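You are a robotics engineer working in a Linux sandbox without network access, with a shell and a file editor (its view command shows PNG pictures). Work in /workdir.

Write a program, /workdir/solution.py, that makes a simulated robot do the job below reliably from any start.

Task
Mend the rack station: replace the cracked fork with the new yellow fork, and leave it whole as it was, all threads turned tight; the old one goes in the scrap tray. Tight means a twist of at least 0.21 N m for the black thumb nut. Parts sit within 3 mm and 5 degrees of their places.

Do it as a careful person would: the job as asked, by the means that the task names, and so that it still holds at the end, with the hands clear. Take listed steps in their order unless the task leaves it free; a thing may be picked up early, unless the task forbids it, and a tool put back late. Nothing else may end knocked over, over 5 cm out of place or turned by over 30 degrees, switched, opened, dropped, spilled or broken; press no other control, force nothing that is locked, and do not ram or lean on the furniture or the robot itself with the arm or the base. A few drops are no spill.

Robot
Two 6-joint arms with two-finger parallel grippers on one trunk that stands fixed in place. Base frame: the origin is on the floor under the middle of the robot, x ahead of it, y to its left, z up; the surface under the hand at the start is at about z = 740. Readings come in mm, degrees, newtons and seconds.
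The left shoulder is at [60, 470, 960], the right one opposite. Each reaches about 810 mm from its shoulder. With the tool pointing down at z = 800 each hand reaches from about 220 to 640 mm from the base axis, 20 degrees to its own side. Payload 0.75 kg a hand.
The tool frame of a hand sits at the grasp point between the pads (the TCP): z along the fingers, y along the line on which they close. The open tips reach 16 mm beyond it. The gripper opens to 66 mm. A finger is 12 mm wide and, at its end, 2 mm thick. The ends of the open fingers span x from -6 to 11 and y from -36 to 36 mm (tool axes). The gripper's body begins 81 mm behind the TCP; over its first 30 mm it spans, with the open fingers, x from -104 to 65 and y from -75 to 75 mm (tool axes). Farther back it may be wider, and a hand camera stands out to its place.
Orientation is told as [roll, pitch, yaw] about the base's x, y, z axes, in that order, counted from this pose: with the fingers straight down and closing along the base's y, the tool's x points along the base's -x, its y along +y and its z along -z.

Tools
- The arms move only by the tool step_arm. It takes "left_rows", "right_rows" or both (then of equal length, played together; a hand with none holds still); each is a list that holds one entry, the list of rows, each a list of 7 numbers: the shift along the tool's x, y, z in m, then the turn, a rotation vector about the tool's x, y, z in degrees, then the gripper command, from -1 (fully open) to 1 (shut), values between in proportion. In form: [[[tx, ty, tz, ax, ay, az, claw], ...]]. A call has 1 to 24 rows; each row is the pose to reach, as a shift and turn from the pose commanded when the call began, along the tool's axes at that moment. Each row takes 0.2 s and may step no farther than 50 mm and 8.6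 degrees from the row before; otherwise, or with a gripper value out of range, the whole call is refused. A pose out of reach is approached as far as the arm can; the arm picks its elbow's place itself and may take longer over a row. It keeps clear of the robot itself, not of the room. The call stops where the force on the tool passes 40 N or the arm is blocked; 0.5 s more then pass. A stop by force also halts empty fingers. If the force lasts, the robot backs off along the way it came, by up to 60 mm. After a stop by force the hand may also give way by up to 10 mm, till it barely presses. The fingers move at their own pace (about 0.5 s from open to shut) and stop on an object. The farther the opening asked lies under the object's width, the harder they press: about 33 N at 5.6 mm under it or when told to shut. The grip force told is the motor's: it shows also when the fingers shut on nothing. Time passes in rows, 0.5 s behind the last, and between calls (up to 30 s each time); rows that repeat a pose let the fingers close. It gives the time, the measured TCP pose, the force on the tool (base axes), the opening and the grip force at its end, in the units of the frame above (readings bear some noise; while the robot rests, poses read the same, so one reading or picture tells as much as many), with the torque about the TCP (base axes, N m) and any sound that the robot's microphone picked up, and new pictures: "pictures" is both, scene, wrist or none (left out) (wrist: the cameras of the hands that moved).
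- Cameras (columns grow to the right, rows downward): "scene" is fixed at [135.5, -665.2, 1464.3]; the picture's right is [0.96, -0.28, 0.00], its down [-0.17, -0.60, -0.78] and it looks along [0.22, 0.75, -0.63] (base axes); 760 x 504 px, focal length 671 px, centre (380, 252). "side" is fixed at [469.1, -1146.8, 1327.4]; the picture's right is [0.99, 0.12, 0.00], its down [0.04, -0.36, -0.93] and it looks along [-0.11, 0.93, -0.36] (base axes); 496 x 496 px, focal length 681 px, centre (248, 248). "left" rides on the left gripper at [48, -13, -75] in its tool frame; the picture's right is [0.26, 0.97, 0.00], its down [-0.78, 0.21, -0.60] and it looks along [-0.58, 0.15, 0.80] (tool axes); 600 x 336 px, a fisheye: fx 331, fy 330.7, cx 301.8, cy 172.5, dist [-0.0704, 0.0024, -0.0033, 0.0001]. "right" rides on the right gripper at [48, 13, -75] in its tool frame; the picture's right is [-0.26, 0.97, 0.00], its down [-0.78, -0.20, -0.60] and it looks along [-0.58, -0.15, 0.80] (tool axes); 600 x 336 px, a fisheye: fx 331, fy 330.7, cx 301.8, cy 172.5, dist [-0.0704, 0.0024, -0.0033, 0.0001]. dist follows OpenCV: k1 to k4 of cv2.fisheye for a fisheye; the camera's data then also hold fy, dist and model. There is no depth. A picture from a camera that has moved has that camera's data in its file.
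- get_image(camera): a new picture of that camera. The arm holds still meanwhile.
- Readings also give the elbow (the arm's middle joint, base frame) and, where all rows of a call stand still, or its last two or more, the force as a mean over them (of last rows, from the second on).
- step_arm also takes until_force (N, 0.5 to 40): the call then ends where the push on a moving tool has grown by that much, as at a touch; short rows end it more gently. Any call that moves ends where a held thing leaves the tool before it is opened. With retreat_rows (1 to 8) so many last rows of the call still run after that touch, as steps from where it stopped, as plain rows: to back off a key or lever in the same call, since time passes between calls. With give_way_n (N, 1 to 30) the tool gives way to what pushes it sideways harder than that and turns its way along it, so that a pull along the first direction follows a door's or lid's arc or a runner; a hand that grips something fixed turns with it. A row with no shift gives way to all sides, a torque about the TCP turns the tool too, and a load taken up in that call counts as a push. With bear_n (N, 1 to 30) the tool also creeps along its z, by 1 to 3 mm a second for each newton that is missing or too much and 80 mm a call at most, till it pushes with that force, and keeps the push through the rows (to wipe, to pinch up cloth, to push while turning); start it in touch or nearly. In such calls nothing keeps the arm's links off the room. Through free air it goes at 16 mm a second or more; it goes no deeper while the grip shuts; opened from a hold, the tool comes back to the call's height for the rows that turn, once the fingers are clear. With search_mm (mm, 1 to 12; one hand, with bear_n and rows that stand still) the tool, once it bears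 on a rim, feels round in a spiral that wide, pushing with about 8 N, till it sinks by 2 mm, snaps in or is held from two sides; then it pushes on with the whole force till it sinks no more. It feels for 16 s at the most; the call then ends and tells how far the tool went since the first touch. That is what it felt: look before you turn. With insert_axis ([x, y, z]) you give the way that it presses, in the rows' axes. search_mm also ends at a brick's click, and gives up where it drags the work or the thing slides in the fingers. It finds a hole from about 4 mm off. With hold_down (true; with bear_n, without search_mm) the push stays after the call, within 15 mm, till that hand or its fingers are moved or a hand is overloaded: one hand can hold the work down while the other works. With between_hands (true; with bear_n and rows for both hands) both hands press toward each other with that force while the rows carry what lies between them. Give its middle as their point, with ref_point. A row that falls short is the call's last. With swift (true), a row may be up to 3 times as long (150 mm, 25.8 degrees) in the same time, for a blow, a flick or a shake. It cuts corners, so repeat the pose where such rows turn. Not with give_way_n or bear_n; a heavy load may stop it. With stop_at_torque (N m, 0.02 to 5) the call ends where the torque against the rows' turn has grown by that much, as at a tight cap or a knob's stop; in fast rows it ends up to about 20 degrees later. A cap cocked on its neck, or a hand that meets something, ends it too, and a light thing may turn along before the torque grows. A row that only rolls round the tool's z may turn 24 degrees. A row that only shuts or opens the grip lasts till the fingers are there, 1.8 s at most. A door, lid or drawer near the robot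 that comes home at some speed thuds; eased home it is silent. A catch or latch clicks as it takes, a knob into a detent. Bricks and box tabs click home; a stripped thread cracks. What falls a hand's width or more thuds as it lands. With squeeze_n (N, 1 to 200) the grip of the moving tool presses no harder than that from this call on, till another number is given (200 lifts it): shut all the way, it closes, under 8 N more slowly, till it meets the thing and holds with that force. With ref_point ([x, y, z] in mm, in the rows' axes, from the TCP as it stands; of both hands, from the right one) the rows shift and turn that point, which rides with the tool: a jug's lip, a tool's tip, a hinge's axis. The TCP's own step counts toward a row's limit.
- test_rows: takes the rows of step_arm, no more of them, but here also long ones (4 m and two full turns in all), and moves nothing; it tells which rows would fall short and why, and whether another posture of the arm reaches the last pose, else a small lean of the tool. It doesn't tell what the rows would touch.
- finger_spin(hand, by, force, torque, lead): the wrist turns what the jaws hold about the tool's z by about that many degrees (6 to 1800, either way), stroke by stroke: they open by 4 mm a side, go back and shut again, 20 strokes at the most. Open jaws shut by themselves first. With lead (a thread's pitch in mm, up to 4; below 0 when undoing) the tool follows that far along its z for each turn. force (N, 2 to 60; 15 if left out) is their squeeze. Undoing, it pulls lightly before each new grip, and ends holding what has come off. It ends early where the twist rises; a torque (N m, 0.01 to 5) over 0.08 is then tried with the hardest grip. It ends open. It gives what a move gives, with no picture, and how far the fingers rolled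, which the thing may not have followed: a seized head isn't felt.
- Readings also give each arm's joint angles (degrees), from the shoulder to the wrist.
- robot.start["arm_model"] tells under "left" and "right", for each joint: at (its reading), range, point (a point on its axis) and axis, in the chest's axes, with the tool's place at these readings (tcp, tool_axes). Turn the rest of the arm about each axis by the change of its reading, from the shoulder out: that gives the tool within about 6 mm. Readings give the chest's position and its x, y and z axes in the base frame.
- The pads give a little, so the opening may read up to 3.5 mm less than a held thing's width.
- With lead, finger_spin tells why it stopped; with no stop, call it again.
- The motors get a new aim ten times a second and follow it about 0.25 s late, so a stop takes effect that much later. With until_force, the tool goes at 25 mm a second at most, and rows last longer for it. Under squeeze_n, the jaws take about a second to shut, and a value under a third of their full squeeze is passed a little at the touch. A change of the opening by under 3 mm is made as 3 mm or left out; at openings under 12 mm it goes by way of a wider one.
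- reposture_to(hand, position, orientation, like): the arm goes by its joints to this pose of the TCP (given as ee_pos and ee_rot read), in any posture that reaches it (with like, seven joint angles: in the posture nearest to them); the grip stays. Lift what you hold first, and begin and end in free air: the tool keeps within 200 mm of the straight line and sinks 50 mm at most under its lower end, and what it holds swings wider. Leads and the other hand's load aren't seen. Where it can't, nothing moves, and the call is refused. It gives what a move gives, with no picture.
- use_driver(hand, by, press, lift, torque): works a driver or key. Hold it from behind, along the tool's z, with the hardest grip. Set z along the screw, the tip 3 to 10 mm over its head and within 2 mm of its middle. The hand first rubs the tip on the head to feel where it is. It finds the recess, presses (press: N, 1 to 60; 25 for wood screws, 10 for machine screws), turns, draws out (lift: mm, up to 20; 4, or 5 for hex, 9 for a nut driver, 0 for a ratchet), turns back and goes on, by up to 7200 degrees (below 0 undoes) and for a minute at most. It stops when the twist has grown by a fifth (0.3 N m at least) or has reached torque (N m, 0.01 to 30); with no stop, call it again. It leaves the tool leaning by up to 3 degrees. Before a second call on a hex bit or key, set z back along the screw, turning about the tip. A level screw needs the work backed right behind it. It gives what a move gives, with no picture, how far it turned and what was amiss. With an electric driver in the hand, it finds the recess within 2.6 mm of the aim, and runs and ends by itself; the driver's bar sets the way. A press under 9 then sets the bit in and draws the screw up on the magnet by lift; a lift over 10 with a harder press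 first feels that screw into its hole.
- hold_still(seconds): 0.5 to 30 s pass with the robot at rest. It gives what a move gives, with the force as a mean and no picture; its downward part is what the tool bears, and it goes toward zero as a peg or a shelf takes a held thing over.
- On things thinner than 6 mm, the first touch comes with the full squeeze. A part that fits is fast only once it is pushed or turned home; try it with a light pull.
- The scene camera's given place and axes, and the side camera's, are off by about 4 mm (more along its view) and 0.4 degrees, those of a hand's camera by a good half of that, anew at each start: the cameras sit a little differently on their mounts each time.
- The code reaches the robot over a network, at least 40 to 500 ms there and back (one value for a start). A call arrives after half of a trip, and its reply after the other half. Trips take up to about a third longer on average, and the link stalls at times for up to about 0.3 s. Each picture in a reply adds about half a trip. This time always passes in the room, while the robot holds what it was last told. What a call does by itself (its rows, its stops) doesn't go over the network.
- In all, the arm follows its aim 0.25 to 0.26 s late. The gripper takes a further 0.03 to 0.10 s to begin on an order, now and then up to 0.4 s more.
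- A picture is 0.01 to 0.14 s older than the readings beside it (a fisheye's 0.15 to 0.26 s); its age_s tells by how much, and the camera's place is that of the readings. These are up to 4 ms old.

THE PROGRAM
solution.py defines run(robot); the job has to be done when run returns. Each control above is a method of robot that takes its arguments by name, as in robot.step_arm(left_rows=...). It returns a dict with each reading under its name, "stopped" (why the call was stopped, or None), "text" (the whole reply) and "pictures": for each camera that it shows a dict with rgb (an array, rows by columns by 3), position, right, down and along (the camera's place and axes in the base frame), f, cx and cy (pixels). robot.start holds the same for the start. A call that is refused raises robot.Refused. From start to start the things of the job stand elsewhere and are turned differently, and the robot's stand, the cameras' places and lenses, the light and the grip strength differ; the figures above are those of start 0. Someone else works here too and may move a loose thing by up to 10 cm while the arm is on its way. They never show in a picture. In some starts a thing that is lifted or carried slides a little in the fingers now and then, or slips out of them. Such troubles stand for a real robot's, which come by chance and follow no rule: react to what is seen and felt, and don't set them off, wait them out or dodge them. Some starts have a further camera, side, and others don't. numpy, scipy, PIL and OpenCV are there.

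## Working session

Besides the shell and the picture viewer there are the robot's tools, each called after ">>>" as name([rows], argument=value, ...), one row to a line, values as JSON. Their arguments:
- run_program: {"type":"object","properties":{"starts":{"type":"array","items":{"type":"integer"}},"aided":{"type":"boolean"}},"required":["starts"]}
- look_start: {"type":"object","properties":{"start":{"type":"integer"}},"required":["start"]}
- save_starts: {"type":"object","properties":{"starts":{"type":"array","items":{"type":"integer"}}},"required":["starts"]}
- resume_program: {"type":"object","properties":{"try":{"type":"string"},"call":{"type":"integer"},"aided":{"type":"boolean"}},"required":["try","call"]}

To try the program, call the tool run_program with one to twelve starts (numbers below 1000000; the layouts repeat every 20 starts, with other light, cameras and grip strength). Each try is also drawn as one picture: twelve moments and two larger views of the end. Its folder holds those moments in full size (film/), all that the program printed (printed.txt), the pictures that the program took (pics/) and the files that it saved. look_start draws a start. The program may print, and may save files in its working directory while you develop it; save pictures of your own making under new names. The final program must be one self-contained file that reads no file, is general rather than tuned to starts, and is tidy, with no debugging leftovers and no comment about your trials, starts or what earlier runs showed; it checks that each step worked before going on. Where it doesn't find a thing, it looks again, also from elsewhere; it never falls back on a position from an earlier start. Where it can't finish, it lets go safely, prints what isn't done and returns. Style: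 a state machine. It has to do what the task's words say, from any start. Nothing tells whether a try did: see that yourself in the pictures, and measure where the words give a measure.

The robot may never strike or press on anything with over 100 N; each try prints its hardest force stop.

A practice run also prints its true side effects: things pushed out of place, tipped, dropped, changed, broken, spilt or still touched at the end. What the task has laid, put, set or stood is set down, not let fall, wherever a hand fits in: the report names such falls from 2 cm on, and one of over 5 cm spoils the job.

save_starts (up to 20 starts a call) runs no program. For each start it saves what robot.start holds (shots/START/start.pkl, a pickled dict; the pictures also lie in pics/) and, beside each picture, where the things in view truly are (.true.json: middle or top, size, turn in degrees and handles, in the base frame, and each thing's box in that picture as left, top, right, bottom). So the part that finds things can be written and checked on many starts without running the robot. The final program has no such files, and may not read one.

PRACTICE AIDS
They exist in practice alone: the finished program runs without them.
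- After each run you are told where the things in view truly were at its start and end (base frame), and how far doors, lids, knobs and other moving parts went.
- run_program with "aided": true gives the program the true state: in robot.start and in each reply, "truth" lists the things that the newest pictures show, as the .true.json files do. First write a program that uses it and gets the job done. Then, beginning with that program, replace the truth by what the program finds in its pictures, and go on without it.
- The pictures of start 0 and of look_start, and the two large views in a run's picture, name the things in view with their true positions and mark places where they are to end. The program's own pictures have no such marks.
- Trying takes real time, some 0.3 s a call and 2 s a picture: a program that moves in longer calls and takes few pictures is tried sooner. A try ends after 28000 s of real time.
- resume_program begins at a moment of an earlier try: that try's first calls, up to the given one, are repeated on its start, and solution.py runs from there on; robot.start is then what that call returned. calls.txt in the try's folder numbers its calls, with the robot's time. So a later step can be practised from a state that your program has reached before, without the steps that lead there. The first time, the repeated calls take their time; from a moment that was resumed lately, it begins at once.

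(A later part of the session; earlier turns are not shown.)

```bash
cd /workdir; cat > tt.py <<'E'
import json,glob,pickle
import numpy as np
for s in range(20):
    T={}
    for f in sorted(glob.glob(f'shots/{s}/pics/*.true.json')):
        for t in json.load(open(f))['things']:
            T[(t['name'],tuple(t.get('centre',t.get('top'))))]=t
    d=pickle.load(open(f'shots/{s}/start.pkl','rb'))
    print('==',s,list(d['pictures']),d['left_ee_pos'],d['right_ee_pos'],d['chest position'],d['chest axes'][0],d['pictures']['scene']['position'],d['pictures']['scene']['along'],d['pictures']['scene']['f'])
    for k,t in sorted(T.items()):
        print('   ',k[0],k[1],t['size'],t['yaw'],t.get('foot_top_z'))
E
python3 tt.py
```

```text
== 0 ['scene', 'right', 'left', 'side'] [278.6, 79.9, 1064.2] [303.5, -182.5, 1102.4] [-0.1, -0.1, 960.0] [1.0, 0.0004, 0.0] [ 135.5 -665.2 1464.3] [ 0.2153  0.7471 -0.6289] 671.2
    black thumb nut (455.0, -58.0, 845.0) [30.0, 30.0, 19.0] -90.0 [836.0, 855.0]
    black thumb nut (455.0, 38.0, 845.0) [30.0, 30.0, 19.0] -90.0 [836.0, 855.0]
    clamp bar (455.0, -10.0, 830.0) [124.0, 24.0, 12.0] -90.0 [824.0, 836.0]
    cracked fork (425.0, -10.0, 817.0) [56.0, 104.0, 14.0] -90.0 [810.0, 824.0]
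    empty tool holder (395.0, -10.0, 831.0) [47.0, 42.0, 125.0] -90.0 [768.0, 893.0]
    flange disc (355.0, -380.0, 744.0) [56.0, 56.0, 8.0] -90.0 [740.0, 748.0]
    fork scrap (440.0, -210.0, 744.0) [114.0, 174.0] -90.0 None
    long sanding strip (460.0, -418.0, 763.0) [50.0, 8.0, 35.0] 0.0 [746.0, 781.0]
    long sanding strip (460.0, -380.0, 763.0) [50.0, 8.0, 35.0] 0.0 [746.0, 781.0]
    rack station leaflet (637.0, -10.0, 873.0) [420.0, 193.0, 265.0] -90.0 [740.0, 1005.0]
    scrap tray (440.0, -210.0, 752.0) [120.0, 180.0, 25.0] -90.0 [740.0, 765.0]
    yellow fork (335.0, 98.0, 747.0) [56.0, 104.0, 14.0] 46.0 [740.0, 754.0]
== 1 ['scene', 'right', 'left', 'side'] [323.0, 143.6, 1033.8] [325.6, -135.7, 1004.6] [-0.2, 0.0, 959.8] [1.0, 0.0004, 0.0] [ 455.7  610.8 1414.8] [-0.1882 -0.7461 -0.6387] 692.4
    black thumb nut (455.0, -58.0, 845.0) [30.0, 30.0, 19.0] -90.0 [836.0, 855.0]
    black thumb nut (455.0, 38.0, 845.0) [30.0, 30.0, 19.0] -90.0 [836.0, 855.0]
    clamp bar (455.0, -10.0, 830.0) [124.0, 24.0, 12.0] -90.0 [824.0, 836.0]
    cracked fork (425.0, -10.0, 817.0) [56.0, 104.0, 14.0] -90.0 [810.0, 824.0]
    empty tool holder (395.0, -10.0, 831.0) [47.0, 42.0, 125.0] -90.0 [768.0, 893.0]
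    flange disc (355.0, -470.0, 744.0) [56.0, 56.0, 8.0] -90.0 [740.0, 748.0]
    flange disc (355.0, -380.0, 744.0) [56.0, 56.0, 8.0] -90.0 [740.0, 748.0]
    fork scrap (440.0, -210.0, 744.0) [114.0, 174.0] -90.0 None
    long sanding strip (460.0, -494.0, 763.0) [50.0, 8.0, 35.0] 0.0 [746.0, 781.0]
    long sanding strip (460.0, -456.0, 763.0) [50.0, 8.0, 35.0] 0.0 [746.0, 781.0]
    long sanding strip (460.0, -418.0, 763.0) [50.0, 8.0, 35.0] 0.0 [746.0, 781.0]
    long sanding strip (460.0, -380.0, 763.0) [50.0, 8.0, 35.0] 0.0 [746.0, 781.0]
    long strip rack (460.0, -475.0, 747.0) [228.0, 62.0, 15.0] -90.0 [740.0, 755.0]
    rack station leaflet (637.0, -10.0, 873.0) [420.0, 193.0, 265.0] -90.0 [740.0, 1005.0]
    scrap tray (440.0, -210.0, 752.0) [120.0, 180.0, 25.0] -90.0 [740.0, 765.0]
    yellow fork (364.0, 124.0, 747.0) [56.0, 104.0, 14.0] 131.0 [740.0, 754.0]
== 2 ['scene', 'right', 'left', 'side'] [324.9, 140.1, 1041.7] [265.1, -116.6, 1078.4] [0.1, 0.0, 960.0] [1.0, 0.0, 0.0] [ -28.3 -888.7 1655.6] [ 0.2931  0.7481 -0.5954] 692.4
    black thumb nut (455.0, -8.0, 845.0) [30.0, 30.0, 19.0] -90.0 [836.0, 855.0]
    black thumb nut (455.0, 88.0, 845.0) [30.0, 30.0, 19.0] -90.0 [836.0, 855.0]
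    clamp bar (455.0, 40.0, 830.0) [124.0, 24.0, 12.0] -90.0 [824.0, 836.0]
    cracked fork (425.0, 40.0, 817.0) [56.0, 104.0, 14.0] -90.0 [810.0, 824.0]
    empty tool holder (395.0, 40.0, 831.0) [47.0, 42.0, 125.0] -90.0 [768.0, 893.0]
    flange disc (355.0, -330.0, 744.0) [56.0, 56.0, 8.0] -90.0 [740.0, 748.0]
    fork scrap (440.0, -160.0, 744.0) [114.0, 174.0] -90.0 None
    long sanding strip (460.0, -330.0, 763.0) [50.0, 8.0, 35.0] 0.0 [746.0, 781.0]
    rack station leaflet (638.0, 57.0, 873.0) [420.0, 193.0, 265.0] -90.0 [740.0, 1005.0]
    scrap tray (440.0, -160.0, 752.0) [120.0, 180.0, 25.0] -90.0 [740.0, 765.0]
    yellow fork (291.0, -58.0, 747.0) [56.0, 104.0, 14.0] -166.0 [740.0, 754.0]
== 3 ['scene', 'right', 'left', 'side'] [338.8, 99.9, 1003.2] [370.1, -268.8, 1034.7] [-0.1, 0.0, 959.9] [1.0, 0.0, 0.0] [ 605.6  790.4 1627.5] [-0.2489 -0.7282 -0.6386] 692.4
    black thumb nut (455.0, -108.0, 845.0) [30.0, 30.0, 19.0] -90.0 [836.0, 855.0]
    black thumb nut (455.0, -12.0, 845.0) [30.0, 30.0, 19.0] -90.0 [836.0, 855.0]
    clamp bar (455.0, -60.0, 830.0) [124.0, 24.0, 12.0] -90.0 [824.0, 836.0]
    cracked fork (425.0, -60.0, 817.0) [56.0, 104.0, 14.0] -90.0 [810.0, 824.0]
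    empty tool holder (395.0, -60.0, 831.0) [47.0, 42.0, 125.0] -90.0 [768.0, 893.0]
    flange disc (355.0, -520.0, 744.0) [56.0, 56.0, 8.0] -90.0 [740.0, 748.0]
    flange disc (355.0, -430.0, 744.0) [56.0, 56.0, 8.0] -90.0 [740.0, 748.0]
    fork scrap (440.0, -260.0, 744.0) [114.0, 174.0] -90.0 None
    long sanding strip (460.0, -544.0, 763.0) [50.0, 8.0, 35.0] 0.0 [746.0, 781.0]
    long sanding strip (460.0, -506.0, 763.0) [50.0, 8.0, 35.0] 0.0 [746.0, 781.0]
    long sanding strip (460.0, -468.0, 763.0) [50.0, 8.0, 35.0] 0.0 [746.0, 781.0]
    long sanding strip (460.0, -430.0, 763.0) [50.0, 8.0, 35.0] 0.0 [746.0, 781.0]
    long strip rack (460.0, -525.0, 747.0) [228.0, 62.0, 15.0] -90.0 [740.0, 755.0]
    rack station leaflet (637.0, -60.0, 873.0) [420.0, 193.0, 265.0] -90.0 [740.0, 1005.0]
    scrap tray (440.0, -260.0, 752.0) [120.0, 180.0, 25.0] -90.0 [740.0, 765.0]
    yellow fork (359.0, 84.0, 747.0) [56.0, 104.0, 14.0] -91.0 [740.0, 754.0]
== 4 ['scene', 'right', 'left', 'side'] [315.5, 160.6, 1059.6] [319.2, -152.0, 1061.2] [0.0, -0.1, 960.0] [1.0, 0.0, 0.0] [-146.6  413.9 1496.5] [ 0.504  -0.5266 -0.6845] 692.4
    black thumb nut (405.0, -58.0, 845.0) [30.0, 30.0, 19.0] -90.0 [836.0, 855.0]
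    black thumb nut (405.0, 38.0, 845.0) [30.0, 30.0, 19.0] -90.0 [836.0, 855.0]
    clamp bar (405.0, -10.0, 830.0) [124.0, 24.0, 12.0] -90.0 [824.0, 836.0]
    cracked fork (375.0, -10.0, 817.0) [56.0, 104.0, 14.0] -90.0 [810.0, 824.0]
    empty tool holder (345.0, -10.0, 831.0) [47.0, 42.0, 125.0] -90.0 [768.0, 893.0]
    flange disc (305.0, -470.0, 744.0) [56.0, 56.0, 8.0] -90.0 [740.0, 748.0]
    flange disc (305.0, -380.0, 744.0) [56.0, 56.0, 8.0] -90.0 [740.0, 748.0]
    fork scrap (390.0, -210.0, 744.0) [114.0, 174.0] -90.0 None
    long sanding strip (410.0, -456.0, 763.0) [50.0, 8.0, 35.0] 0.0 [746.0, 781.0]
    long sanding strip (410.0, -418.0, 763.0) [50.0, 8.0, 35.0] 0.0 [746.0, 781.0]
    long sanding strip (410.0, -380.0, 763.0) [50.0, 8.0, 35.0] 0.0 [746.0, 781.0]
    rack station leaflet (587.0, -10.0, 873.0) [420.0, 193.0, 265.0] -90.0 [740.0, 1005.0]
    scrap tray (390.0, -210.0, 752.0) [120.0, 180.0, 25.0] -90.0 [740.0, 765.0]
    yellow fork (355.0, 196.0, 747.0) [56.0, 104.0, 14.0] 100.0 [740.0, 754.0]
== 5 ['scene', 'right', 'left', 'side'] [349.0, 49.5, 1002.2] [359.6, -212.9, 1049.2] [-0.1, -0.2, 960.0] [1.0, 0.0, 0.0] [ 556.6 -580.4 1556.1] [-0.2339  0.5353 -0.8116] 603.3
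    black thumb nut (455.0, -108.0, 845.0) [30.0, 30.0, 19.0] -90.0 [836.0, 855.0]
    black thumb nut (455.0, -12.0, 845.0) [30.0, 30.0, 19.0] -90.0 [836.0, 855.0]
    clamp bar (455.0, -60.0, 830.0) [124.0, 24.0, 12.0] -90.0 [824.0, 836.0]
    cracked fork (425.0, -60.0, 817.0) [56.0, 104.0, 14.0] -90.0 [810.0, 824.0]
    empty tool holder (395.0, -60.0, 831.0) [47.0, 42.0, 125.0] -90.0 [768.0, 893.0]
    flange disc (355.0, -520.0, 744.0) [56.0, 56.0, 8.0] -90.0 [740.0, 748.0]
    flange disc (355.0, -430.0, 744.0) [56.0, 56.0, 8.0] -90.0 [740.0, 748.0]
    fork scrap (440.0, -260.0, 744.0) [114.0, 174.0] -90.0 None
    long sanding strip (460.0, -544.0, 763.0) [50.0, 8.0, 35.0] 0.0 [746.0, 781.0]
    long sanding strip (460.0, -506.0, 763.0) [50.0, 8.0, 35.0] 0.0 [746.0, 781.0]
    long sanding strip (460.0, -468.0, 763.0) [50.0, 8.0, 35.0] 0.0 [746.0, 781.0]
    long sanding strip (460.0, -430.0, 763.0) [50.0, 8.0, 35.0] 0.0 [746.0, 781.0]
    long strip rack (460.0, -525.0, 747.0) [228.0, 62.0, 15.0] -90.0 [740.0, 755.0]
    rack station leaflet (637.0, -60.0, 873.0) [420.0, 193.0, 265.0] -90.0 [740.0, 1005.0]
    scrap tray (440.0, -260.0, 752.0) [120.0, 180.0, 25.0] -90.0 [740.0, 765.0]
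    yellow fork (348.0, 30.0, 747.0) [56.0, 104.0, 14.0] -92.0 [740.0, 754.0]
== 6 ['scene', 'right', 'left', 'side'] [431.3, 304.2, 1025.1] [278.6, -74.6, 1082.7] [-0.0, -0.1, 960.0] [1.0, 0.0004, 0.0] [  92.6 -875.6 1554.7] [ 0.2324  0.8065 -0.5437] 692.4
    black thumb nut (455.0, 42.0, 845.0) [30.0, 30.0, 19.0] -90.0 [836.0, 855.0]
    black thumb nut (455.0, 138.0, 845.0) [30.0, 30.0, 19.0] -90.0 [836.0, 855.0]
    clamp bar (455.0, 90.0, 830.0) [124.0, 24.0, 12.0] -90.0 [824.0, 836.0]
    cracked fork (425.0, 90.0, 817.0) [56.0, 104.0, 14.0] -90.0 [810.0, 824.0]
    empty tool holder (395.0, 90.0, 831.0) [47.0, 42.0, 125.0] -90.0 [768.0, 893.0]
    flange disc (355.0, -280.0, 744.0) [56.0, 56.0, 8.0] -90.0 [740.0, 748.0]
    fork scrap (440.0, -110.0, 744.0) [114.0, 174.0] -90.0 None
    long sanding strip (460.0, -318.0, 763.0) [50.0, 8.0, 35.0] 0.0 [746.0, 781.0]
    long sanding strip (460.0, -280.0, 763.0) [50.0, 8.0, 35.0] 0.0 [746.0, 781.0]
    rack station leaflet (637.0, 90.0, 873.0) [420.0, 193.0, 265.0] -90.0 [740.0, 1005.0]
    scrap tray (440.0, -110.0, 752.0) [120.0, 180.0, 25.0] -90.0 [740.0, 765.0]
    yellow fork (417.0, 292.0, 747.0) [56.0, 104.0, 14.0] -12.0 [740.0, 754.0]
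== 7 ['scene', 'right', 'left', 'side'] [270.6, 103.3, 1061.7] [304.7, -180.3, 1080.0] [-0.0, -0.1, 960.0] [1.0, 0.0, 0.0] [ 562.2  363.7 1581.8] [-0.2708 -0.4714 -0.8393] 692.4
    black thumb nut (455.0, -108.0, 845.0) [30.0, 30.0, 19.0] -90.0 [836.0, 855.0]
    black thumb nut (455.0, -12.0, 845.0) [30.0, 30.0, 19.0] -90.0 [836.0, 855.0]
    clamp bar (455.0, -60.0, 830.0) [124.0, 24.0, 12.0] -90.0 [824.0, 836.0]
    cracked fork (425.0, -60.0, 817.0) [56.0, 104.0, 14.0] -90.0 [810.0, 824.0]
    empty tool holder (395.0, -60.0, 831.0) [47.0, 42.0, 125.0] -90.0 [768.0, 893.0]
    flange disc (355.0, -430.0, 744.0) [56.0, 56.0, 8.0] -90.0 [740.0, 748.0]
    fork scrap (351.0, -102.0, 744.0) [114.0, 174.0] -177.0 None
    long sanding strip (460.0, -430.0, 763.0) [50.0, 8.0, 35.0] 0.0 [746.0, 781.0]
    rack station leaflet (606.0, -107.0, 873.0) [420.0, 193.0, 265.0] -89.0 [740.0, 1005.0]
    scrap tray (351.0, -102.0, 752.0) [120.0, 180.0, 25.0] -177.0 [740.0, 765.0]
    yellow fork (398.0, 127.0, 747.0) [56.0, 104.0, 14.0] -159.0 [740.0, 754.0]
== 8 ['scene', 'right', 'left', 'side'] [286.6, 35.8, 1054.8] [345.4, -235.5, 1066.7] [0.0, 0.0, 959.9] [1.0, 0.0, 0.0] [ 427.   505.2 1407.5] [-0.1546 -0.747  -0.6466] 661.8
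    black thumb nut (405.0, -158.0, 845.0) [30.0, 30.0, 19.0] -90.0 [836.0, 855.0]
    black thumb nut (405.0, -62.0, 845.0) [30.0, 30.0, 19.0] -90.0 [836.0, 855.0]
    clamp bar (405.0, -110.0, 830.0) [124.0, 24.0, 12.0] -90.0 [824.0, 836.0]
    cracked fork (375.0, -110.0, 817.0) [56.0, 104.0, 14.0] -90.0 [810.0, 824.0]
    empty tool holder (345.0, -110.0, 831.0) [47.0, 42.0, 125.0] -90.0 [768.0, 893.0]
    flange disc (305.0, -480.0, 744.0) [56.0, 56.0, 8.0] -90.0 [740.0, 748.0]
    fork scrap (390.0, -310.0, 744.0) [114.0, 174.0] -90.0 None
    long sanding strip (410.0, -556.0, 763.0) [50.0, 8.0, 35.0] 0.0 [746.0, 781.0]
    long sanding strip (410.0, -518.0, 763.0) [50.0, 8.0, 35.0] 0.0 [746.0, 781.0]
    long sanding strip (410.0, -480.0, 763.0) [50.0, 8.0, 35.0] 0.0 [746.0, 781.0]
    rack station leaflet (587.0, -110.0, 873.0) [420.0, 193.0, 265.0] -90.0 [740.0, 1005.0]
    scrap tray (390.0, -310.0, 752.0) [120.0, 180.0, 25.0] -90.0 [740.0, 765.0]
    yellow fork (399.0, 42.0, 747.0) [56.0, 104.0, 14.0] -124.0 [740.0, 754.0]
== 9 ['scene', 'right', 'left', 'side'] [321.4, 149.1, 1024.5] [312.1, -167.2, 1052.5] [0.1, 0.0, 960.0] [1.0, 0.0, 0.0] [ 501.  -849.7 1740. ] [-0.1689  0.6619 -0.7303] 692.4
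    black thumb nut (405.0, -58.0, 845.0) [30.0, 30.0, 19.0] -90.0 [836.0, 855.0]
    black thumb nut (405.0, 38.0, 845.0) [30.0, 30.0, 19.0] -90.0 [836.0, 855.0]
    clamp bar (405.0, -10.0, 830.0) [124.0, 24.0, 12.0] -90.0 [824.0, 836.0]
    cracked fork (375.0, -10.0, 817.0) [56.0, 104.0, 14.0] -90.0 [810.0, 824.0]
    empty tool holder (345.0, -10.0, 831.0) [47.0, 42.0, 125.0] -90.0 [768.0, 893.0]
    flange disc (305.0, -470.0, 744.0) [56.0, 56.0, 8.0] -90.0 [740.0, 748.0]
    flange disc (305.0, -380.0, 744.0) [56.0, 56.0, 8.0] -90.0 [740.0, 748.0]
    fork scrap (390.0, -210.0, 744.0) [114.0, 174.0] -90.0 None
    long sanding strip (410.0, -494.0, 763.0) [50.0, 8.0, 35.0] 0.0 [746.0, 781.0]
    long sanding strip (410.0, -456.0, 763.0) [50.0, 8.0, 35.0] 0.0 [746.0, 781.0]
    long sanding strip (410.0, -418.0, 763.0) [50.0, 8.0, 35.0] 0.0 [746.0, 781.0]
    long sanding strip (410.0, -380.0, 763.0) [50.0, 8.0, 35.0] 0.0 [746.0, 781.0]
    long strip rack (410.0, -475.0, 747.0) [228.0, 62.0, 15.0] -90.0 [740.0, 755.0]
    rack station leaflet (587.0, -10.0, 873.0) [420.0, 193.0, 265.0] -90.0 [740.0, 1005.0]
    scrap tray (390.0, -210.0, 752.0) [120.0, 180.0, 25.0] -90.0 [740.0, 765.0]
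    yellow fork (360.0, 143.0, 747.0) [56.0, 104.0, 14.0] -91.0 [740.0, 754.0]
== 10 ['scene', 'right', 'left', 'side'] [283.2, 59.0, 1077.6] [367.2, -198.6, 1004.3] [0.0, -0.0, 960.1] [1.0, 0.0, 0.0] [   8.1  653.3 1782.9] [ 0.3005 -0.6113 -0.7321] 692.4
    black thumb nut (455.0, -108.0, 845.0) [30.0, 30.0, 19.0] -90.0 [836.0, 855.0]
    black thumb nut (455.0, -12.0, 845.0) [30.0, 30.0, 19.0] -90.0 [836.0, 855.0]
    clamp bar (455.0, -60.0, 830.0) [124.0, 24.0, 12.0] -90.0 [824.0, 836.0]
    cracked fork (425.0, -60.0, 817.0) [56.0, 104.0, 14.0] -90.0 [810.0, 824.0]
    empty tool holder (395.0, -60.0, 831.0) [47.0, 42.0, 125.0] -90.0 [768.0, 893.0]
    flange disc (355.0, -520.0, 744.0) [56.0, 56.0, 8.0] -90.0 [740.0, 748.0]
    flange disc (355.0, -430.0, 744.0) [56.0, 56.0, 8.0] -90.0 [740.0, 748.0]
    fork scrap (440.0, -260.0, 744.0) [114.0, 174.0] -90.0 None
    long sanding strip (460.0, -544.0, 763.0) [50.0, 8.0, 35.0] 0.0 [746.0, 781.0]
    long sanding strip (460.0, -506.0, 763.0) [50.0, 8.0, 35.0] 0.0 [746.0, 781.0]
    long sanding strip (460.0, -468.0, 763.0) [50.0, 8.0, 35.0] 0.0 [746.0, 781.0]
    long sanding strip (460.0, -430.0, 763.0) [50.0, 8.0, 35.0] 0.0 [746.0, 781.0]
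    long strip rack (460.0, -525.0, 747.0) [228.0, 62.0, 15.0] -90.0 [740.0, 755.0]
    rack station leaflet (637.0, -60.0, 873.0) [420.0, 193.0, 265.0] -90.0 [740.0, 1005.0]
    scrap tray (440.0, -260.0, 752.0) [120.0, 180.0, 25.0] -90.0 [740.0, 765.0]
    yellow fork (400.0, 101.0, 747.0) [56.0, 104.0, 14.0] 113.0 [740.0, 754.0]
== 11 ['scene', 'right', 'left', 'side'] [283.2, 57.0, 1048.8] [301.1, -186.2, 1112.9] [-0.2, -0.0, 960.1] [1.0, 0.0004, 0.0] [ 422.1  805.  1705.4] [-0.1008 -0.7166 -0.6902] 692.4
    black thumb nut (405.0, -108.0, 845.0) [30.0, 30.0, 19.0] -90.0 [836.0, 855.0]
    black thumb nut (405.0, -12.0, 845.0) [30.0, 30.0, 19.0] -90.0 [836.0, 855.0]
    clamp bar (405.0, -60.0, 830.0) [124.0, 24.0, 12.0] -90.0 [824.0, 836.0]
    cracked fork (375.0, -60.0, 817.0) [56.0, 104.0, 14.0] -90.0 [810.0, 824.0]
    empty tool holder (345.0, -60.0, 831.0) [47.0, 42.0, 125.0] -90.0 [768.0, 893.0]
    flange disc (305.0, -430.0, 744.0) [56.0, 56.0, 8.0] -90.0 [740.0, 748.0]
    fork scrap (390.0, -260.0, 744.0) [114.0, 174.0] -90.0 None
    long sanding strip (410.0, -430.0, 763.0) [50.0, 8.0, 35.0] 0.0 [746.0, 781.0]
    rack station leaflet (587.0, -60.0, 873.0) [420.0, 193.0, 265.0] -90.0 [740.0, 1005.0]
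    scrap tray (390.0, -260.0, 752.0) [120.0, 180.0, 25.0] -90.0 [740.0, 765.0]
    yellow fork (416.0, 124.0, 747.0) [56.0, 104.0, 14.0] 19.0 [740.0, 754.0]
== 12 ['scene', 'right', 'left', 'side'] [291.9, 201.9, 1128.9] [284.3, -49.3, 1069.4] [0.1, 0.1, 960.2] [1.0, 0.0004, 0.0] [ 540.1  603.9 1570.4] [-0.3078 -0.5344 -0.7872] 692.4
    black thumb nut (405.0, 42.0, 845.0) [30.0, 30.0, 19.0] -90.0 [836.0, 855.0]
    black thumb nut (405.0, 138.0, 845.0) [30.0, 30.0, 19.0] -90.0 [836.0, 855.0]
    clamp bar (405.0, 90.0, 830.0) [124.0, 24.0, 12.0] -90.0 [824.0, 836.0]
    cracked fork (375.0, 90.0, 817.0) [56.0, 104.0, 14.0] -90.0 [810.0, 824.0]
    empty tool holder (345.0, 90.0, 831.0) [47.0, 42.0, 125.0] -90.0 [768.0, 893.0]
    flange disc (305.0, -280.0, 744.0) [56.0, 56.0, 8.0] -90.0 [740.0, 748.0]
    fork scrap (390.0, -110.0, 744.0) [114.0, 174.0] -90.0 None
    long sanding strip (410.0, -318.0, 763.0) [50.0, 8.0, 35.0] 0.0 [746.0, 781.0]
    long sanding strip (410.0, -280.0, 763.0) [50.0, 8.0, 35.0] 0.0 [746.0, 781.0]
    rack station leaflet (591.0, 97.0, 873.0) [420.0, 193.0, 265.0] -90.0 [740.0, 1005.0]
    scrap tray (390.0, -110.0, 752.0) [120.0, 180.0, 25.0] -90.0 [740.0, 765.0]
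    yellow fork (318.0, 317.0, 747.0) [56.0, 104.0, 14.0] -137.0 [740.0, 754.0]
== 13 ['scene', 'right', 'left', 'side'] [376.6, 179.5, 1003.9] [307.2, -175.1, 1103.2] [0.2, -0.0, 960.0] [1.0, 0.0004, 0.0] [ 386.5 -643.6 1469.3] [-0.1173  0.7023 -0.7022] 578.8
    black thumb nut (405.0, -58.0, 845.0) [30.0, 30.0, 19.0] -90.0 [836.0, 855.0]
    black thumb nut (405.0, 38.0, 845.0) [30.0, 30.0, 19.0] -90.0 [836.0, 855.0]
    clamp bar (405.0, -10.0, 830.0) [124.0, 24.0, 12.0] -90.0 [824.0, 836.0]
    cracked fork (375.0, -10.0, 817.0) [56.0, 104.0, 14.0] -90.0 [810.0, 824.0]
    empty tool holder (345.0, -10.0, 831.0) [47.0, 42.0, 125.0] -90.0 [768.0, 893.0]
    flange disc (305.0, -380.0, 744.0) [56.0, 56.0, 8.0] -90.0 [740.0, 748.0]
    fork scrap (390.0, -210.0, 744.0) [114.0, 174.0] -90.0 None
    long sanding strip (410.0, -418.0, 763.0) [50.0, 8.0, 35.0] 0.0 [746.0, 781.0]
    long sanding strip (410.0, -380.0, 763.0) [50.0, 8.0, 35.0] 0.0 [746.0, 781.0]
    rack station leaflet (587.0, -10.0, 873.0) [420.0, 193.0, 265.0] -90.0 [740.0, 1005.0]
    scrap tray (390.0, -210.0, 752.0) [120.0, 180.0, 25.0] -90.0 [740.0, 765.0]
    yellow fork (332.0, 199.0, 747.0) [56.0, 104.0, 14.0] -132.0 [740.0, 754.0]
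== 14 ['scene', 'right', 'left', 'side'] [351.1, 30.1, 1001.9] [299.9, -188.3, 1110.9] [0.1, 0.1, 960.0] [1.0, 0.0, 0.0] [ -314.9 -1228.7  1826.6] [ 0.4392  0.7005 -0.5624] 692.4
    black thumb nut (505.0, -158.0, 845.0) [30.0, 30.0, 19.0] -90.0 [836.0, 855.0]
    black thumb nut (505.0, -62.0, 845.0) [30.0, 30.0, 19.0] -90.0 [836.0, 855.0]
    clamp bar (505.0, -110.0, 830.0) [124.0, 24.0, 12.0] -90.0 [824.0, 836.0]
    cracked fork (475.0, -110.0, 817.0) [56.0, 104.0, 14.0] -90.0 [810.0, 824.0]
    empty tool holder (445.0, -110.0, 831.0) [47.0, 42.0, 125.0] -90.0 [768.0, 893.0]
    fork scrap (490.0, -310.0, 744.0) [114.0, 174.0] -90.0 None
    rack station leaflet (687.0, -110.0, 873.0) [420.0, 193.0, 265.0] -90.0 [740.0, 1005.0]
    scrap tray (490.0, -310.0, 752.0) [120.0, 180.0, 25.0] -90.0 [740.0, 765.0]
    yellow fork (430.0, 118.0, 747.0) [56.0, 104.0, 14.0] 133.0 [740.0, 754.0]
== 15 ['scene', 'right', 'left', 'side'] [411.0, 303.0, 1069.6] [283.5, -52.7, 1055.6] [-0.1, -0.3, 960.0] [1.0, 0.0004, 0.0] [ 249.9 -539.3 1455.4] [ 0.1575  0.7347 -0.6599] 620.7
    black thumb nut (455.0, 42.0, 845.0) [30.0, 30.0, 19.0] -90.0 [836.0, 855.0]
    black thumb nut (455.0, 138.0, 845.0) [30.0, 30.0, 19.0] -90.0 [836.0, 855.0]
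    clamp bar (455.0, 90.0, 830.0) [124.0, 24.0, 12.0] -90.0 [824.0, 836.0]
    cracked fork (425.0, 90.0, 817.0) [56.0, 104.0, 14.0] -90.0 [810.0, 824.0]
    empty tool holder (395.0, 90.0, 831.0) [47.0, 42.0, 125.0] -90.0 [768.0, 893.0]
    flange disc (355.0, -370.0, 744.0) [56.0, 56.0, 8.0] -90.0 [740.0, 748.0]
    flange disc (355.0, -280.0, 744.0) [56.0, 56.0, 8.0] -90.0 [740.0, 748.0]
    fork scrap (440.0, -110.0, 744.0) [114.0, 174.0] -90.0 None
    long sanding strip (460.0, -318.0, 763.0) [50.0, 8.0, 35.0] 0.0 [746.0, 781.0]
    long sanding strip (460.0, -280.0, 763.0) [50.0, 8.0, 35.0] 0.0 [746.0, 781.0]
    rack station leaflet (637.0, 90.0, 873.0) [420.0, 193.0, 265.0] -90.0 [740.0, 1005.0]
    scrap tray (440.0, -110.0, 752.0) [120.0, 180.0, 25.0] -90.0 [740.0, 765.0]
    yellow fork (446.0, 273.0, 747.0) [56.0, 104.0, 14.0] -57.0 [740.0, 754.0]
== 16 ['scene', 'right', 'left', 'side'] [321.4, 147.5, 1052.1] [337.7, -101.9, 1028.6] [0.1, -0.2, 959.9] [1.0, 0.0, 0.0] [ 419.8  608.9 1540.6] [-0.1482 -0.6313 -0.7612] 672.3
    black thumb nut (455.0, -8.0, 845.0) [30.0, 30.0, 19.0] -90.0 [836.0, 855.0]
    black thumb nut (455.0, 88.0, 845.0) [30.0, 30.0, 19.0] -90.0 [836.0, 855.0]
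    clamp bar (455.0, 40.0, 830.0) [124.0, 24.0, 12.0] -90.0 [824.0, 836.0]
    cracked fork (425.0, 40.0, 817.0) [56.0, 104.0, 14.0] -90.0 [810.0, 824.0]
    empty tool holder (395.0, 40.0, 831.0) [47.0, 42.0, 125.0] -90.0 [768.0, 893.0]
    flange disc (355.0, -420.0, 744.0) [56.0, 56.0, 8.0] -90.0 [740.0, 748.0]
    flange disc (355.0, -330.0, 744.0) [56.0, 56.0, 8.0] -90.0 [740.0, 748.0]
    fork scrap (440.0, -160.0, 744.0) [114.0, 174.0] -90.0 None
    long sanding strip (460.0, -406.0, 763.0) [50.0, 8.0, 35.0] 0.0 [746.0, 781.0]
    long sanding strip (460.0, -368.0, 763.0) [50.0, 8.0, 35.0] 0.0 [746.0, 781.0]
    long sanding strip (460.0, -330.0, 763.0) [50.0, 8.0, 35.0] 0.0 [746.0, 781.0]
    long strip rack (460.0, -425.0, 747.0) [228.0, 62.0, 15.0] -90.0 [740.0, 755.0]
    rack station leaflet (637.0, 40.0, 873.0) [420.0, 193.0, 265.0] -90.0 [740.0, 1005.0]
    scrap tray (440.0, -160.0, 752.0) [120.0, 180.0, 25.0] -90.0 [740.0, 765.0]
    yellow fork (347.0, 228.0, 747.0) [56.0, 104.0, 14.0] -45.0 [740.0, 754.0]
== 17 ['scene', 'right', 'left', 'side'] [353.5, 223.7, 1037.2] [332.7, -116.2, 1003.8] [0.1, -0.0, 960.1] [1.0, 0.0, 0.0] [-114.7  406.7 1546. ] [ 0.4842 -0.4549 -0.7474] 692.4
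    black thumb nut (405.0, -8.0, 845.0) [30.0, 30.0, 19.0] -90.0 [836.0, 855.0]
    black thumb nut (405.0, 88.0, 845.0) [30.0, 30.0, 19.0] -90.0 [836.0, 855.0]
    clamp bar (405.0, 40.0, 830.0) [124.0, 24.0, 12.0] -90.0 [824.0, 836.0]
    cracked fork (375.0, 40.0, 817.0) [56.0, 104.0, 14.0] -90.0 [810.0, 824.0]
    empty tool holder (345.0, 40.0, 831.0) [47.0, 42.0, 125.0] -90.0 [768.0, 893.0]
    flange disc (305.0, -420.0, 744.0) [56.0, 56.0, 8.0] -90.0 [740.0, 748.0]
    flange disc (305.0, -330.0, 744.0) [56.0, 56.0, 8.0] -90.0 [740.0, 748.0]
    fork scrap (390.0, -160.0, 744.0) [114.0, 174.0] -90.0 None
    long sanding strip (410.0, -444.0, 763.0) [50.0, 8.0, 35.0] 0.0 [746.0, 781.0]
    long sanding strip (410.0, -406.0, 763.0) [50.0, 8.0, 35.0] 0.0 [746.0, 781.0]
    long sanding strip (410.0, -368.0, 763.0) [50.0, 8.0, 35.0] 0.0 [746.0, 781.0]
    long sanding strip (410.0, -330.0, 763.0) [50.0, 8.0, 35.0] 0.0 [746.0, 781.0]
    long strip rack (410.0, -425.0, 747.0) [228.0, 62.0, 15.0] -90.0 [740.0, 755.0]
    rack station leaflet (587.0, 40.0, 873.0) [420.0, 193.0, 265.0] -90.0 [740.0, 1005.0]
    scrap tray (390.0, -160.0, 752.0) [120.0, 180.0, 25.0] -90.0 [740.0, 765.0]
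    yellow fork (312.0, 188.0, 747.0) [56.0, 104.0, 14.0] -143.0 [740.0, 754.0]
== 18 ['scene', 'right', 'left', 'side'] [276.6, 86.1, 1069.5] [410.4, -245.7, 1025.7] [0.0, -0.0, 960.0] [1.0, 0.0, 0.0] [ -88.2 -997.8 1583.3] [ 0.3439  0.767  -0.5418] 692.4
    black thumb nut (455.0, -108.0, 845.0) [30.0, 30.0, 19.0] -90.0 [836.0, 855.0]
    black thumb nut (455.0, -12.0, 845.0) [30.0, 30.0, 19.0] -90.0 [836.0, 855.0]
    clamp bar (455.0, -60.0, 830.0) [124.0, 24.0, 12.0] -90.0 [824.0, 836.0]
    cracked fork (425.0, -60.0, 817.0) [56.0, 104.0, 14.0] -90.0 [810.0, 824.0]
    empty tool holder (395.0, -60.0, 831.0) [47.0, 42.0, 125.0] -90.0 [768.0, 893.0]
    flange disc (355.0, -520.0, 744.0) [56.0, 56.0, 8.0] -90.0 [740.0, 748.0]
    flange disc (355.0, -430.0, 744.0) [56.0, 56.0, 8.0] -90.0 [740.0, 748.0]
    fork scrap (440.0, -260.0, 744.0) [114.0, 174.0] -90.0 None
    long sanding strip (460.0, -544.0, 763.0) [50.0, 8.0, 35.0] 0.0 [746.0, 781.0]
    long sanding strip (460.0, -506.0, 763.0) [50.0, 8.0, 35.0] 0.0 [746.0, 781.0]
    long sanding strip (460.0, -468.0, 763.0) [50.0, 8.0, 35.0] 0.0 [746.0, 781.0]
    long sanding strip (460.0, -430.0, 763.0) [50.0, 8.0, 35.0] 0.0 [746.0, 781.0]
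    long strip rack (460.0, -525.0, 747.0) [228.0, 62.0, 15.0] -90.0 [740.0, 755.0]
    rack station leaflet (637.0, -60.0, 873.0) [420.0, 193.0, 265.0] -90.0 [740.0, 1005.0]
    scrap tray (440.0, -260.0, 752.0) [120.0, 180.0, 25.0] -90.0 [740.0, 765.0]
    yellow fork (343.0, 65.0, 747.0) [56.0, 104.0, 14.0] 69.0 [740.0, 754.0]
== 19 ['scene', 'right', 'left', 'side'] [268.2, 109.5, 1063.3] [324.7, -138.9, 1056.3] [0.1, 0.0, 960.1] [1.0, 0.0, 0.0] [-184.3 -459.8 1450.7] [ 0.5975  0.5636 -0.5704] 692.4
    black thumb nut (455.0, -8.0, 845.0) [30.0, 30.0, 19.0] -90.0 [836.0, 855.0]
    black thumb nut (455.0, 88.0, 845.0) [30.0, 30.0, 19.0] -90.0 [836.0, 855.0]
    clamp bar (455.0, 40.0, 830.0) [124.0, 24.0, 12.0] -90.0 [824.0, 836.0]
    cracked fork (425.0, 40.0, 817.0) [56.0, 104.0, 14.0] -90.0 [810.0, 824.0]
    empty tool holder (395.0, 40.0, 831.0) [47.0, 42.0, 125.0] -90.0 [768.0, 893.0]
    flange disc (355.0, -420.0, 744.0) [56.0, 56.0, 8.0] -90.0 [740.0, 748.0]
    flange disc (355.0, -330.0, 744.0) [56.0, 56.0, 8.0] -90.0 [740.0, 748.0]
    fork scrap (440.0, -160.0, 744.0) [114.0, 174.0] -90.0 None
    long sanding strip (460.0, -406.0, 763.0) [50.0, 8.0, 35.0] 0.0 [746.0, 781.0]
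    long sanding strip (460.0, -368.0, 763.0) [50.0, 8.0, 35.0] 0.0 [746.0, 781.0]
    long sanding strip (460.0, -330.0, 763.0) [50.0, 8.0, 35.0] 0.0 [746.0, 781.0]
    long strip rack (460.0, -425.0, 747.0) [228.0, 62.0, 15.0] -90.0 [740.0, 755.0]
    rack station leaflet (637.0, 40.0, 873.0) [420.0, 193.0, 265.0] -90.0 [740.0, 1005.0]
    scrap tray (440.0, -160.0, 752.0) [120.0, 180.0, 25.0] -90.0 [740.0, 765.0]
    yellow fork (292.0, 43.0, 747.0) [56.0, 104.0, 14.0] 0.0 [740.0, 754.0]
```

```bash
cd /workdir; mkdir -p v; python3 -c "
from PIL import Image
im=Image.open('shots/0/pics/000_scene.png').crop((440,80,760,440)).resize((1280,1440),Image.LANCZOS); im.save('v/a.png')
W=Image.new('RGB',(760*2,504*3))
for i in range(6): W.paste(Image.open(f'shots/{i+1}/pics/000_scene.png'),((i%2)*760,(i//2)*504))
W.save('v/b.png')
"
```

```text
(no output)
```

View /workdir/v/a.png

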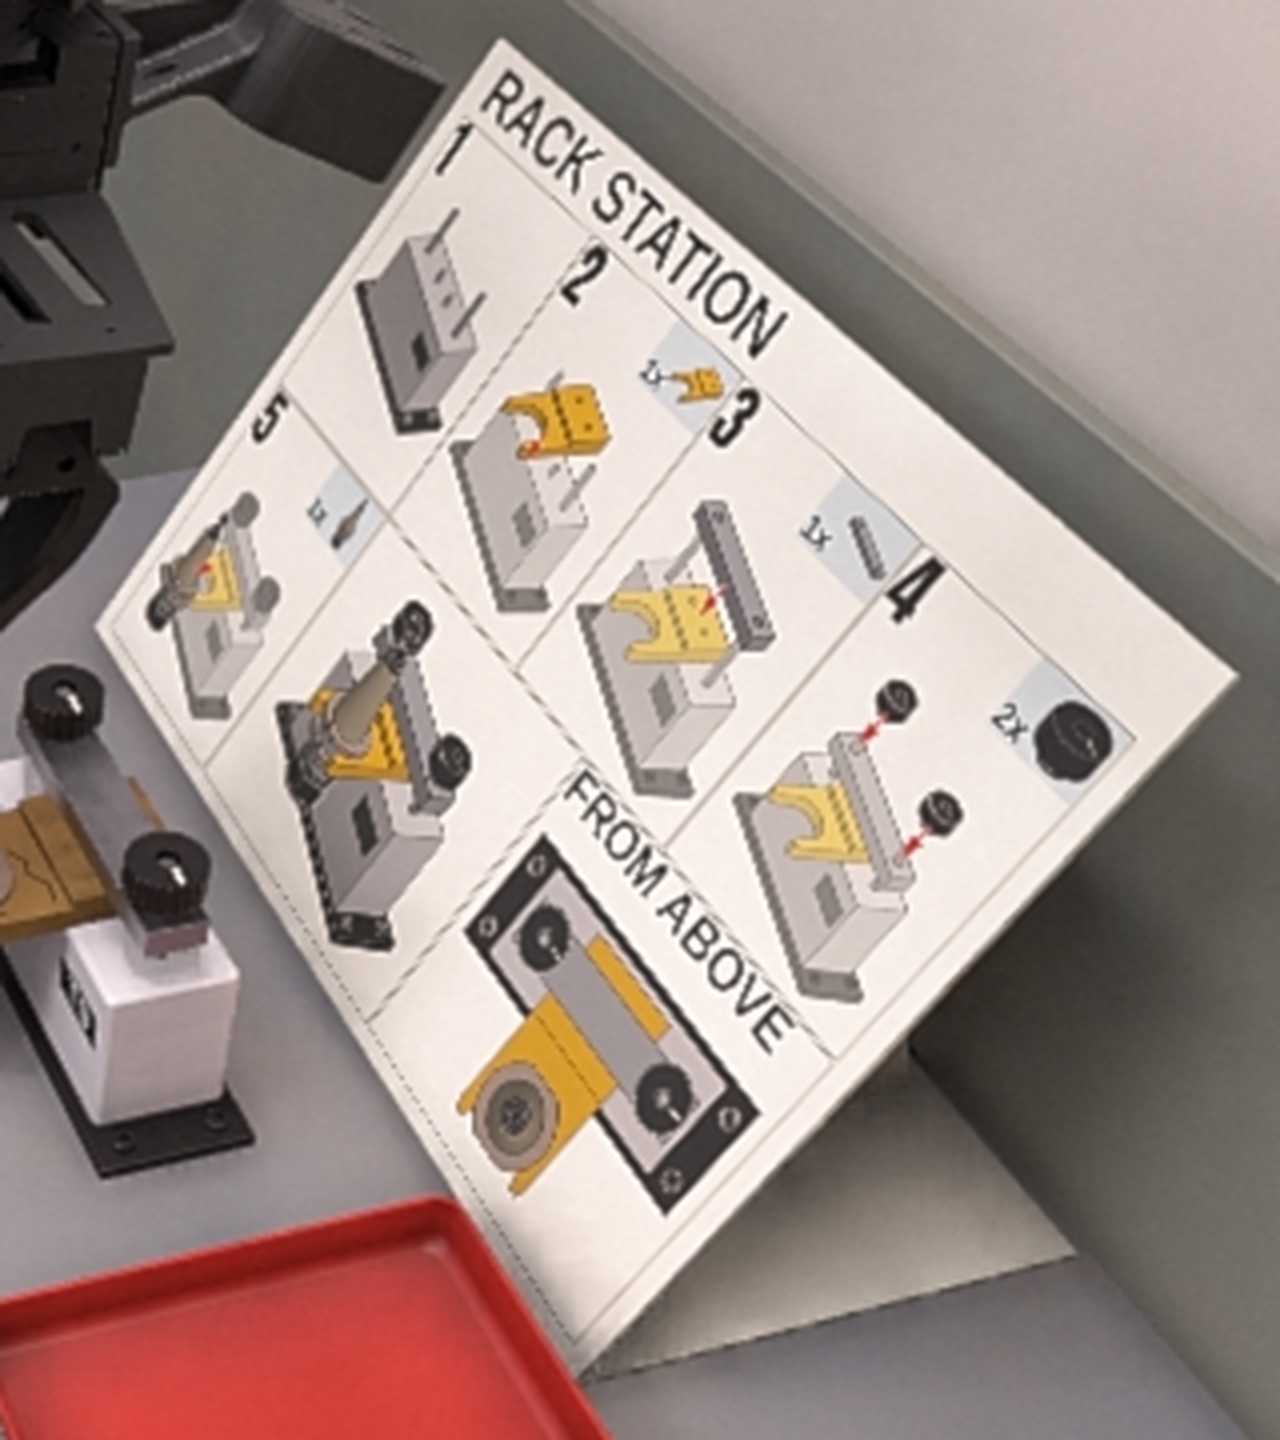

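View /workdir/v/b.png

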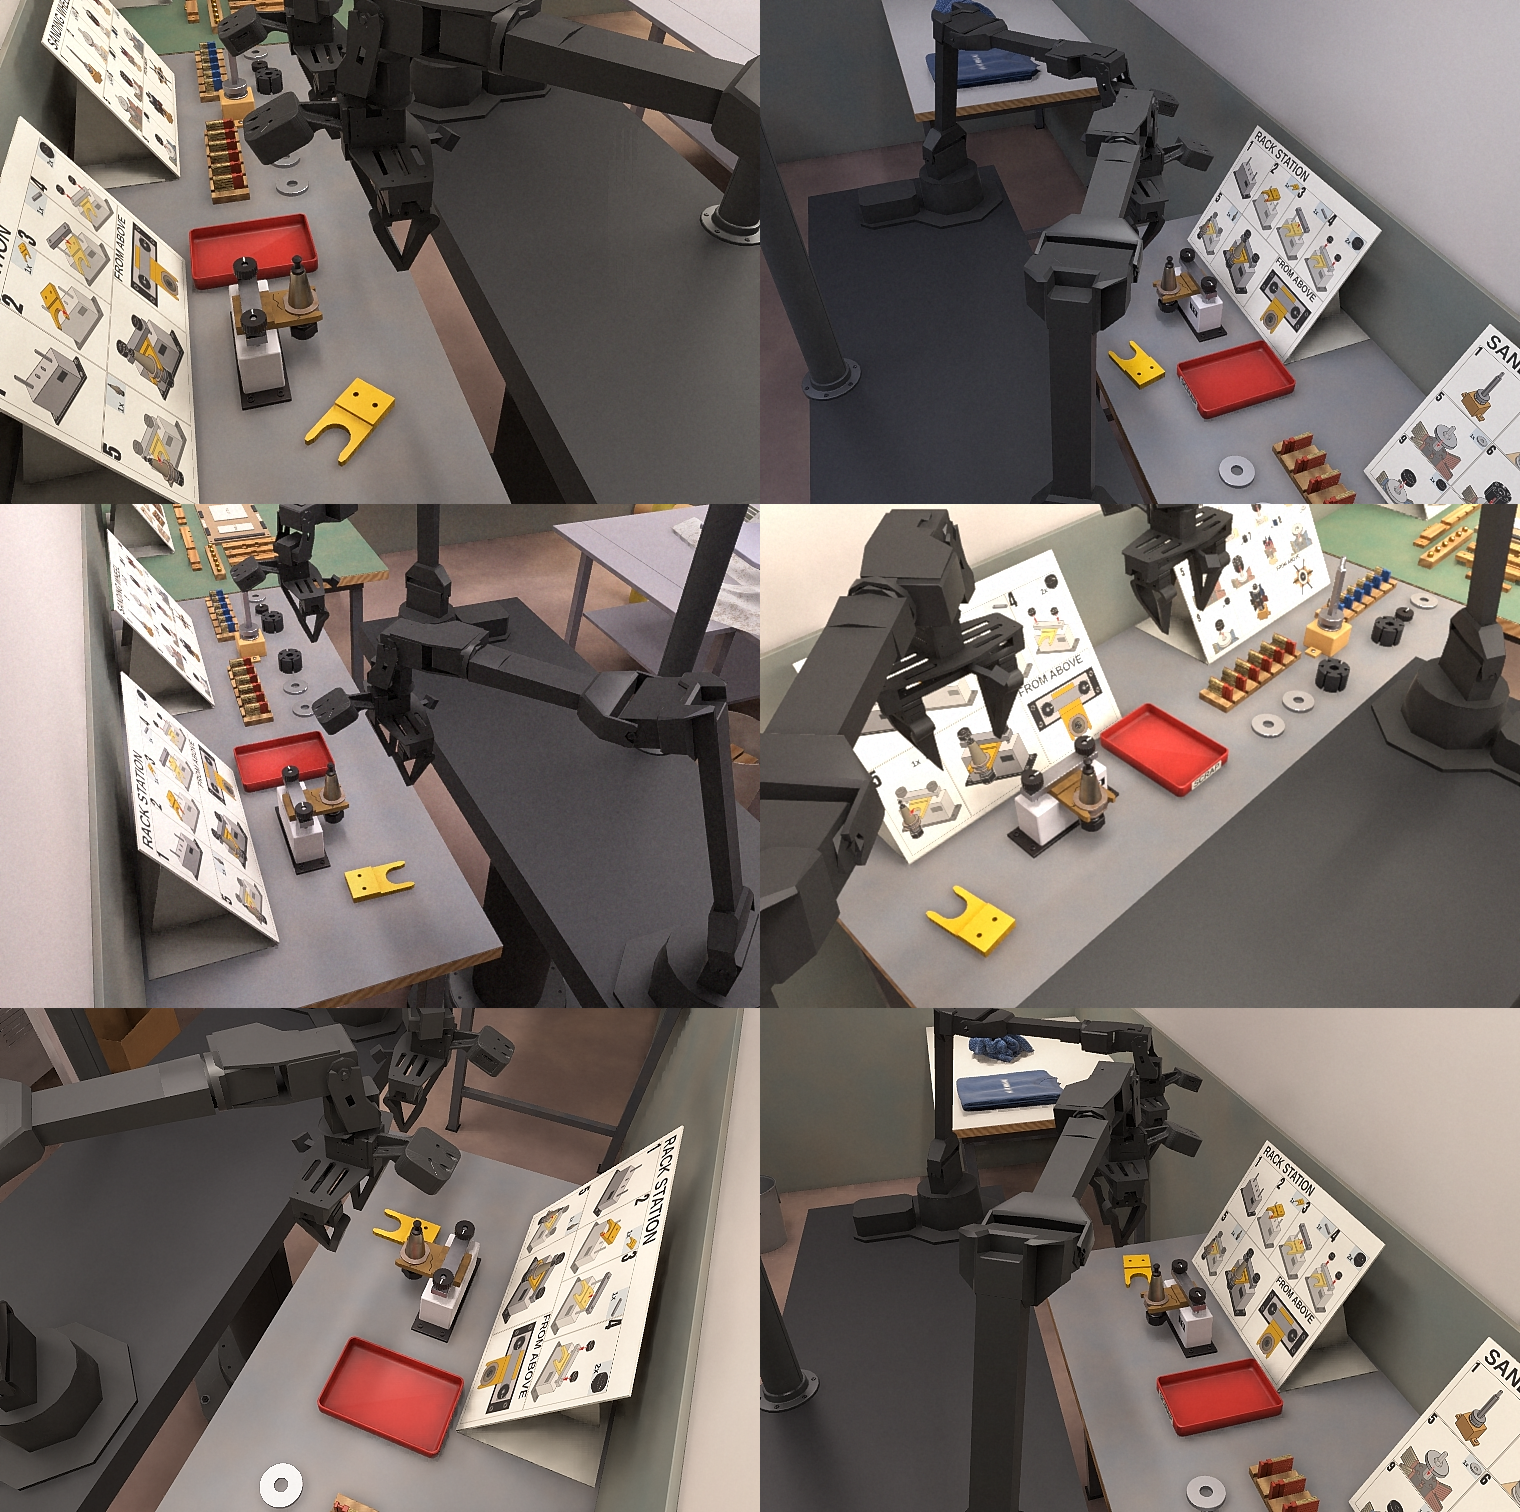

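```bash
cd /workdir; python3 -c "
from PIL import Image
W=Image.new('RGB',(600*3,336*4))
k=0
for s in (1,2,7,14,6,12):
  for c in ('left','right'):
    W.paste(Image.open(f'shots/{s}/pics/000_{c}.png'),((k%3)*600,(k//3)*336)); k+=1
W.save('v/b.png')
"
```

```text
(no output)
```

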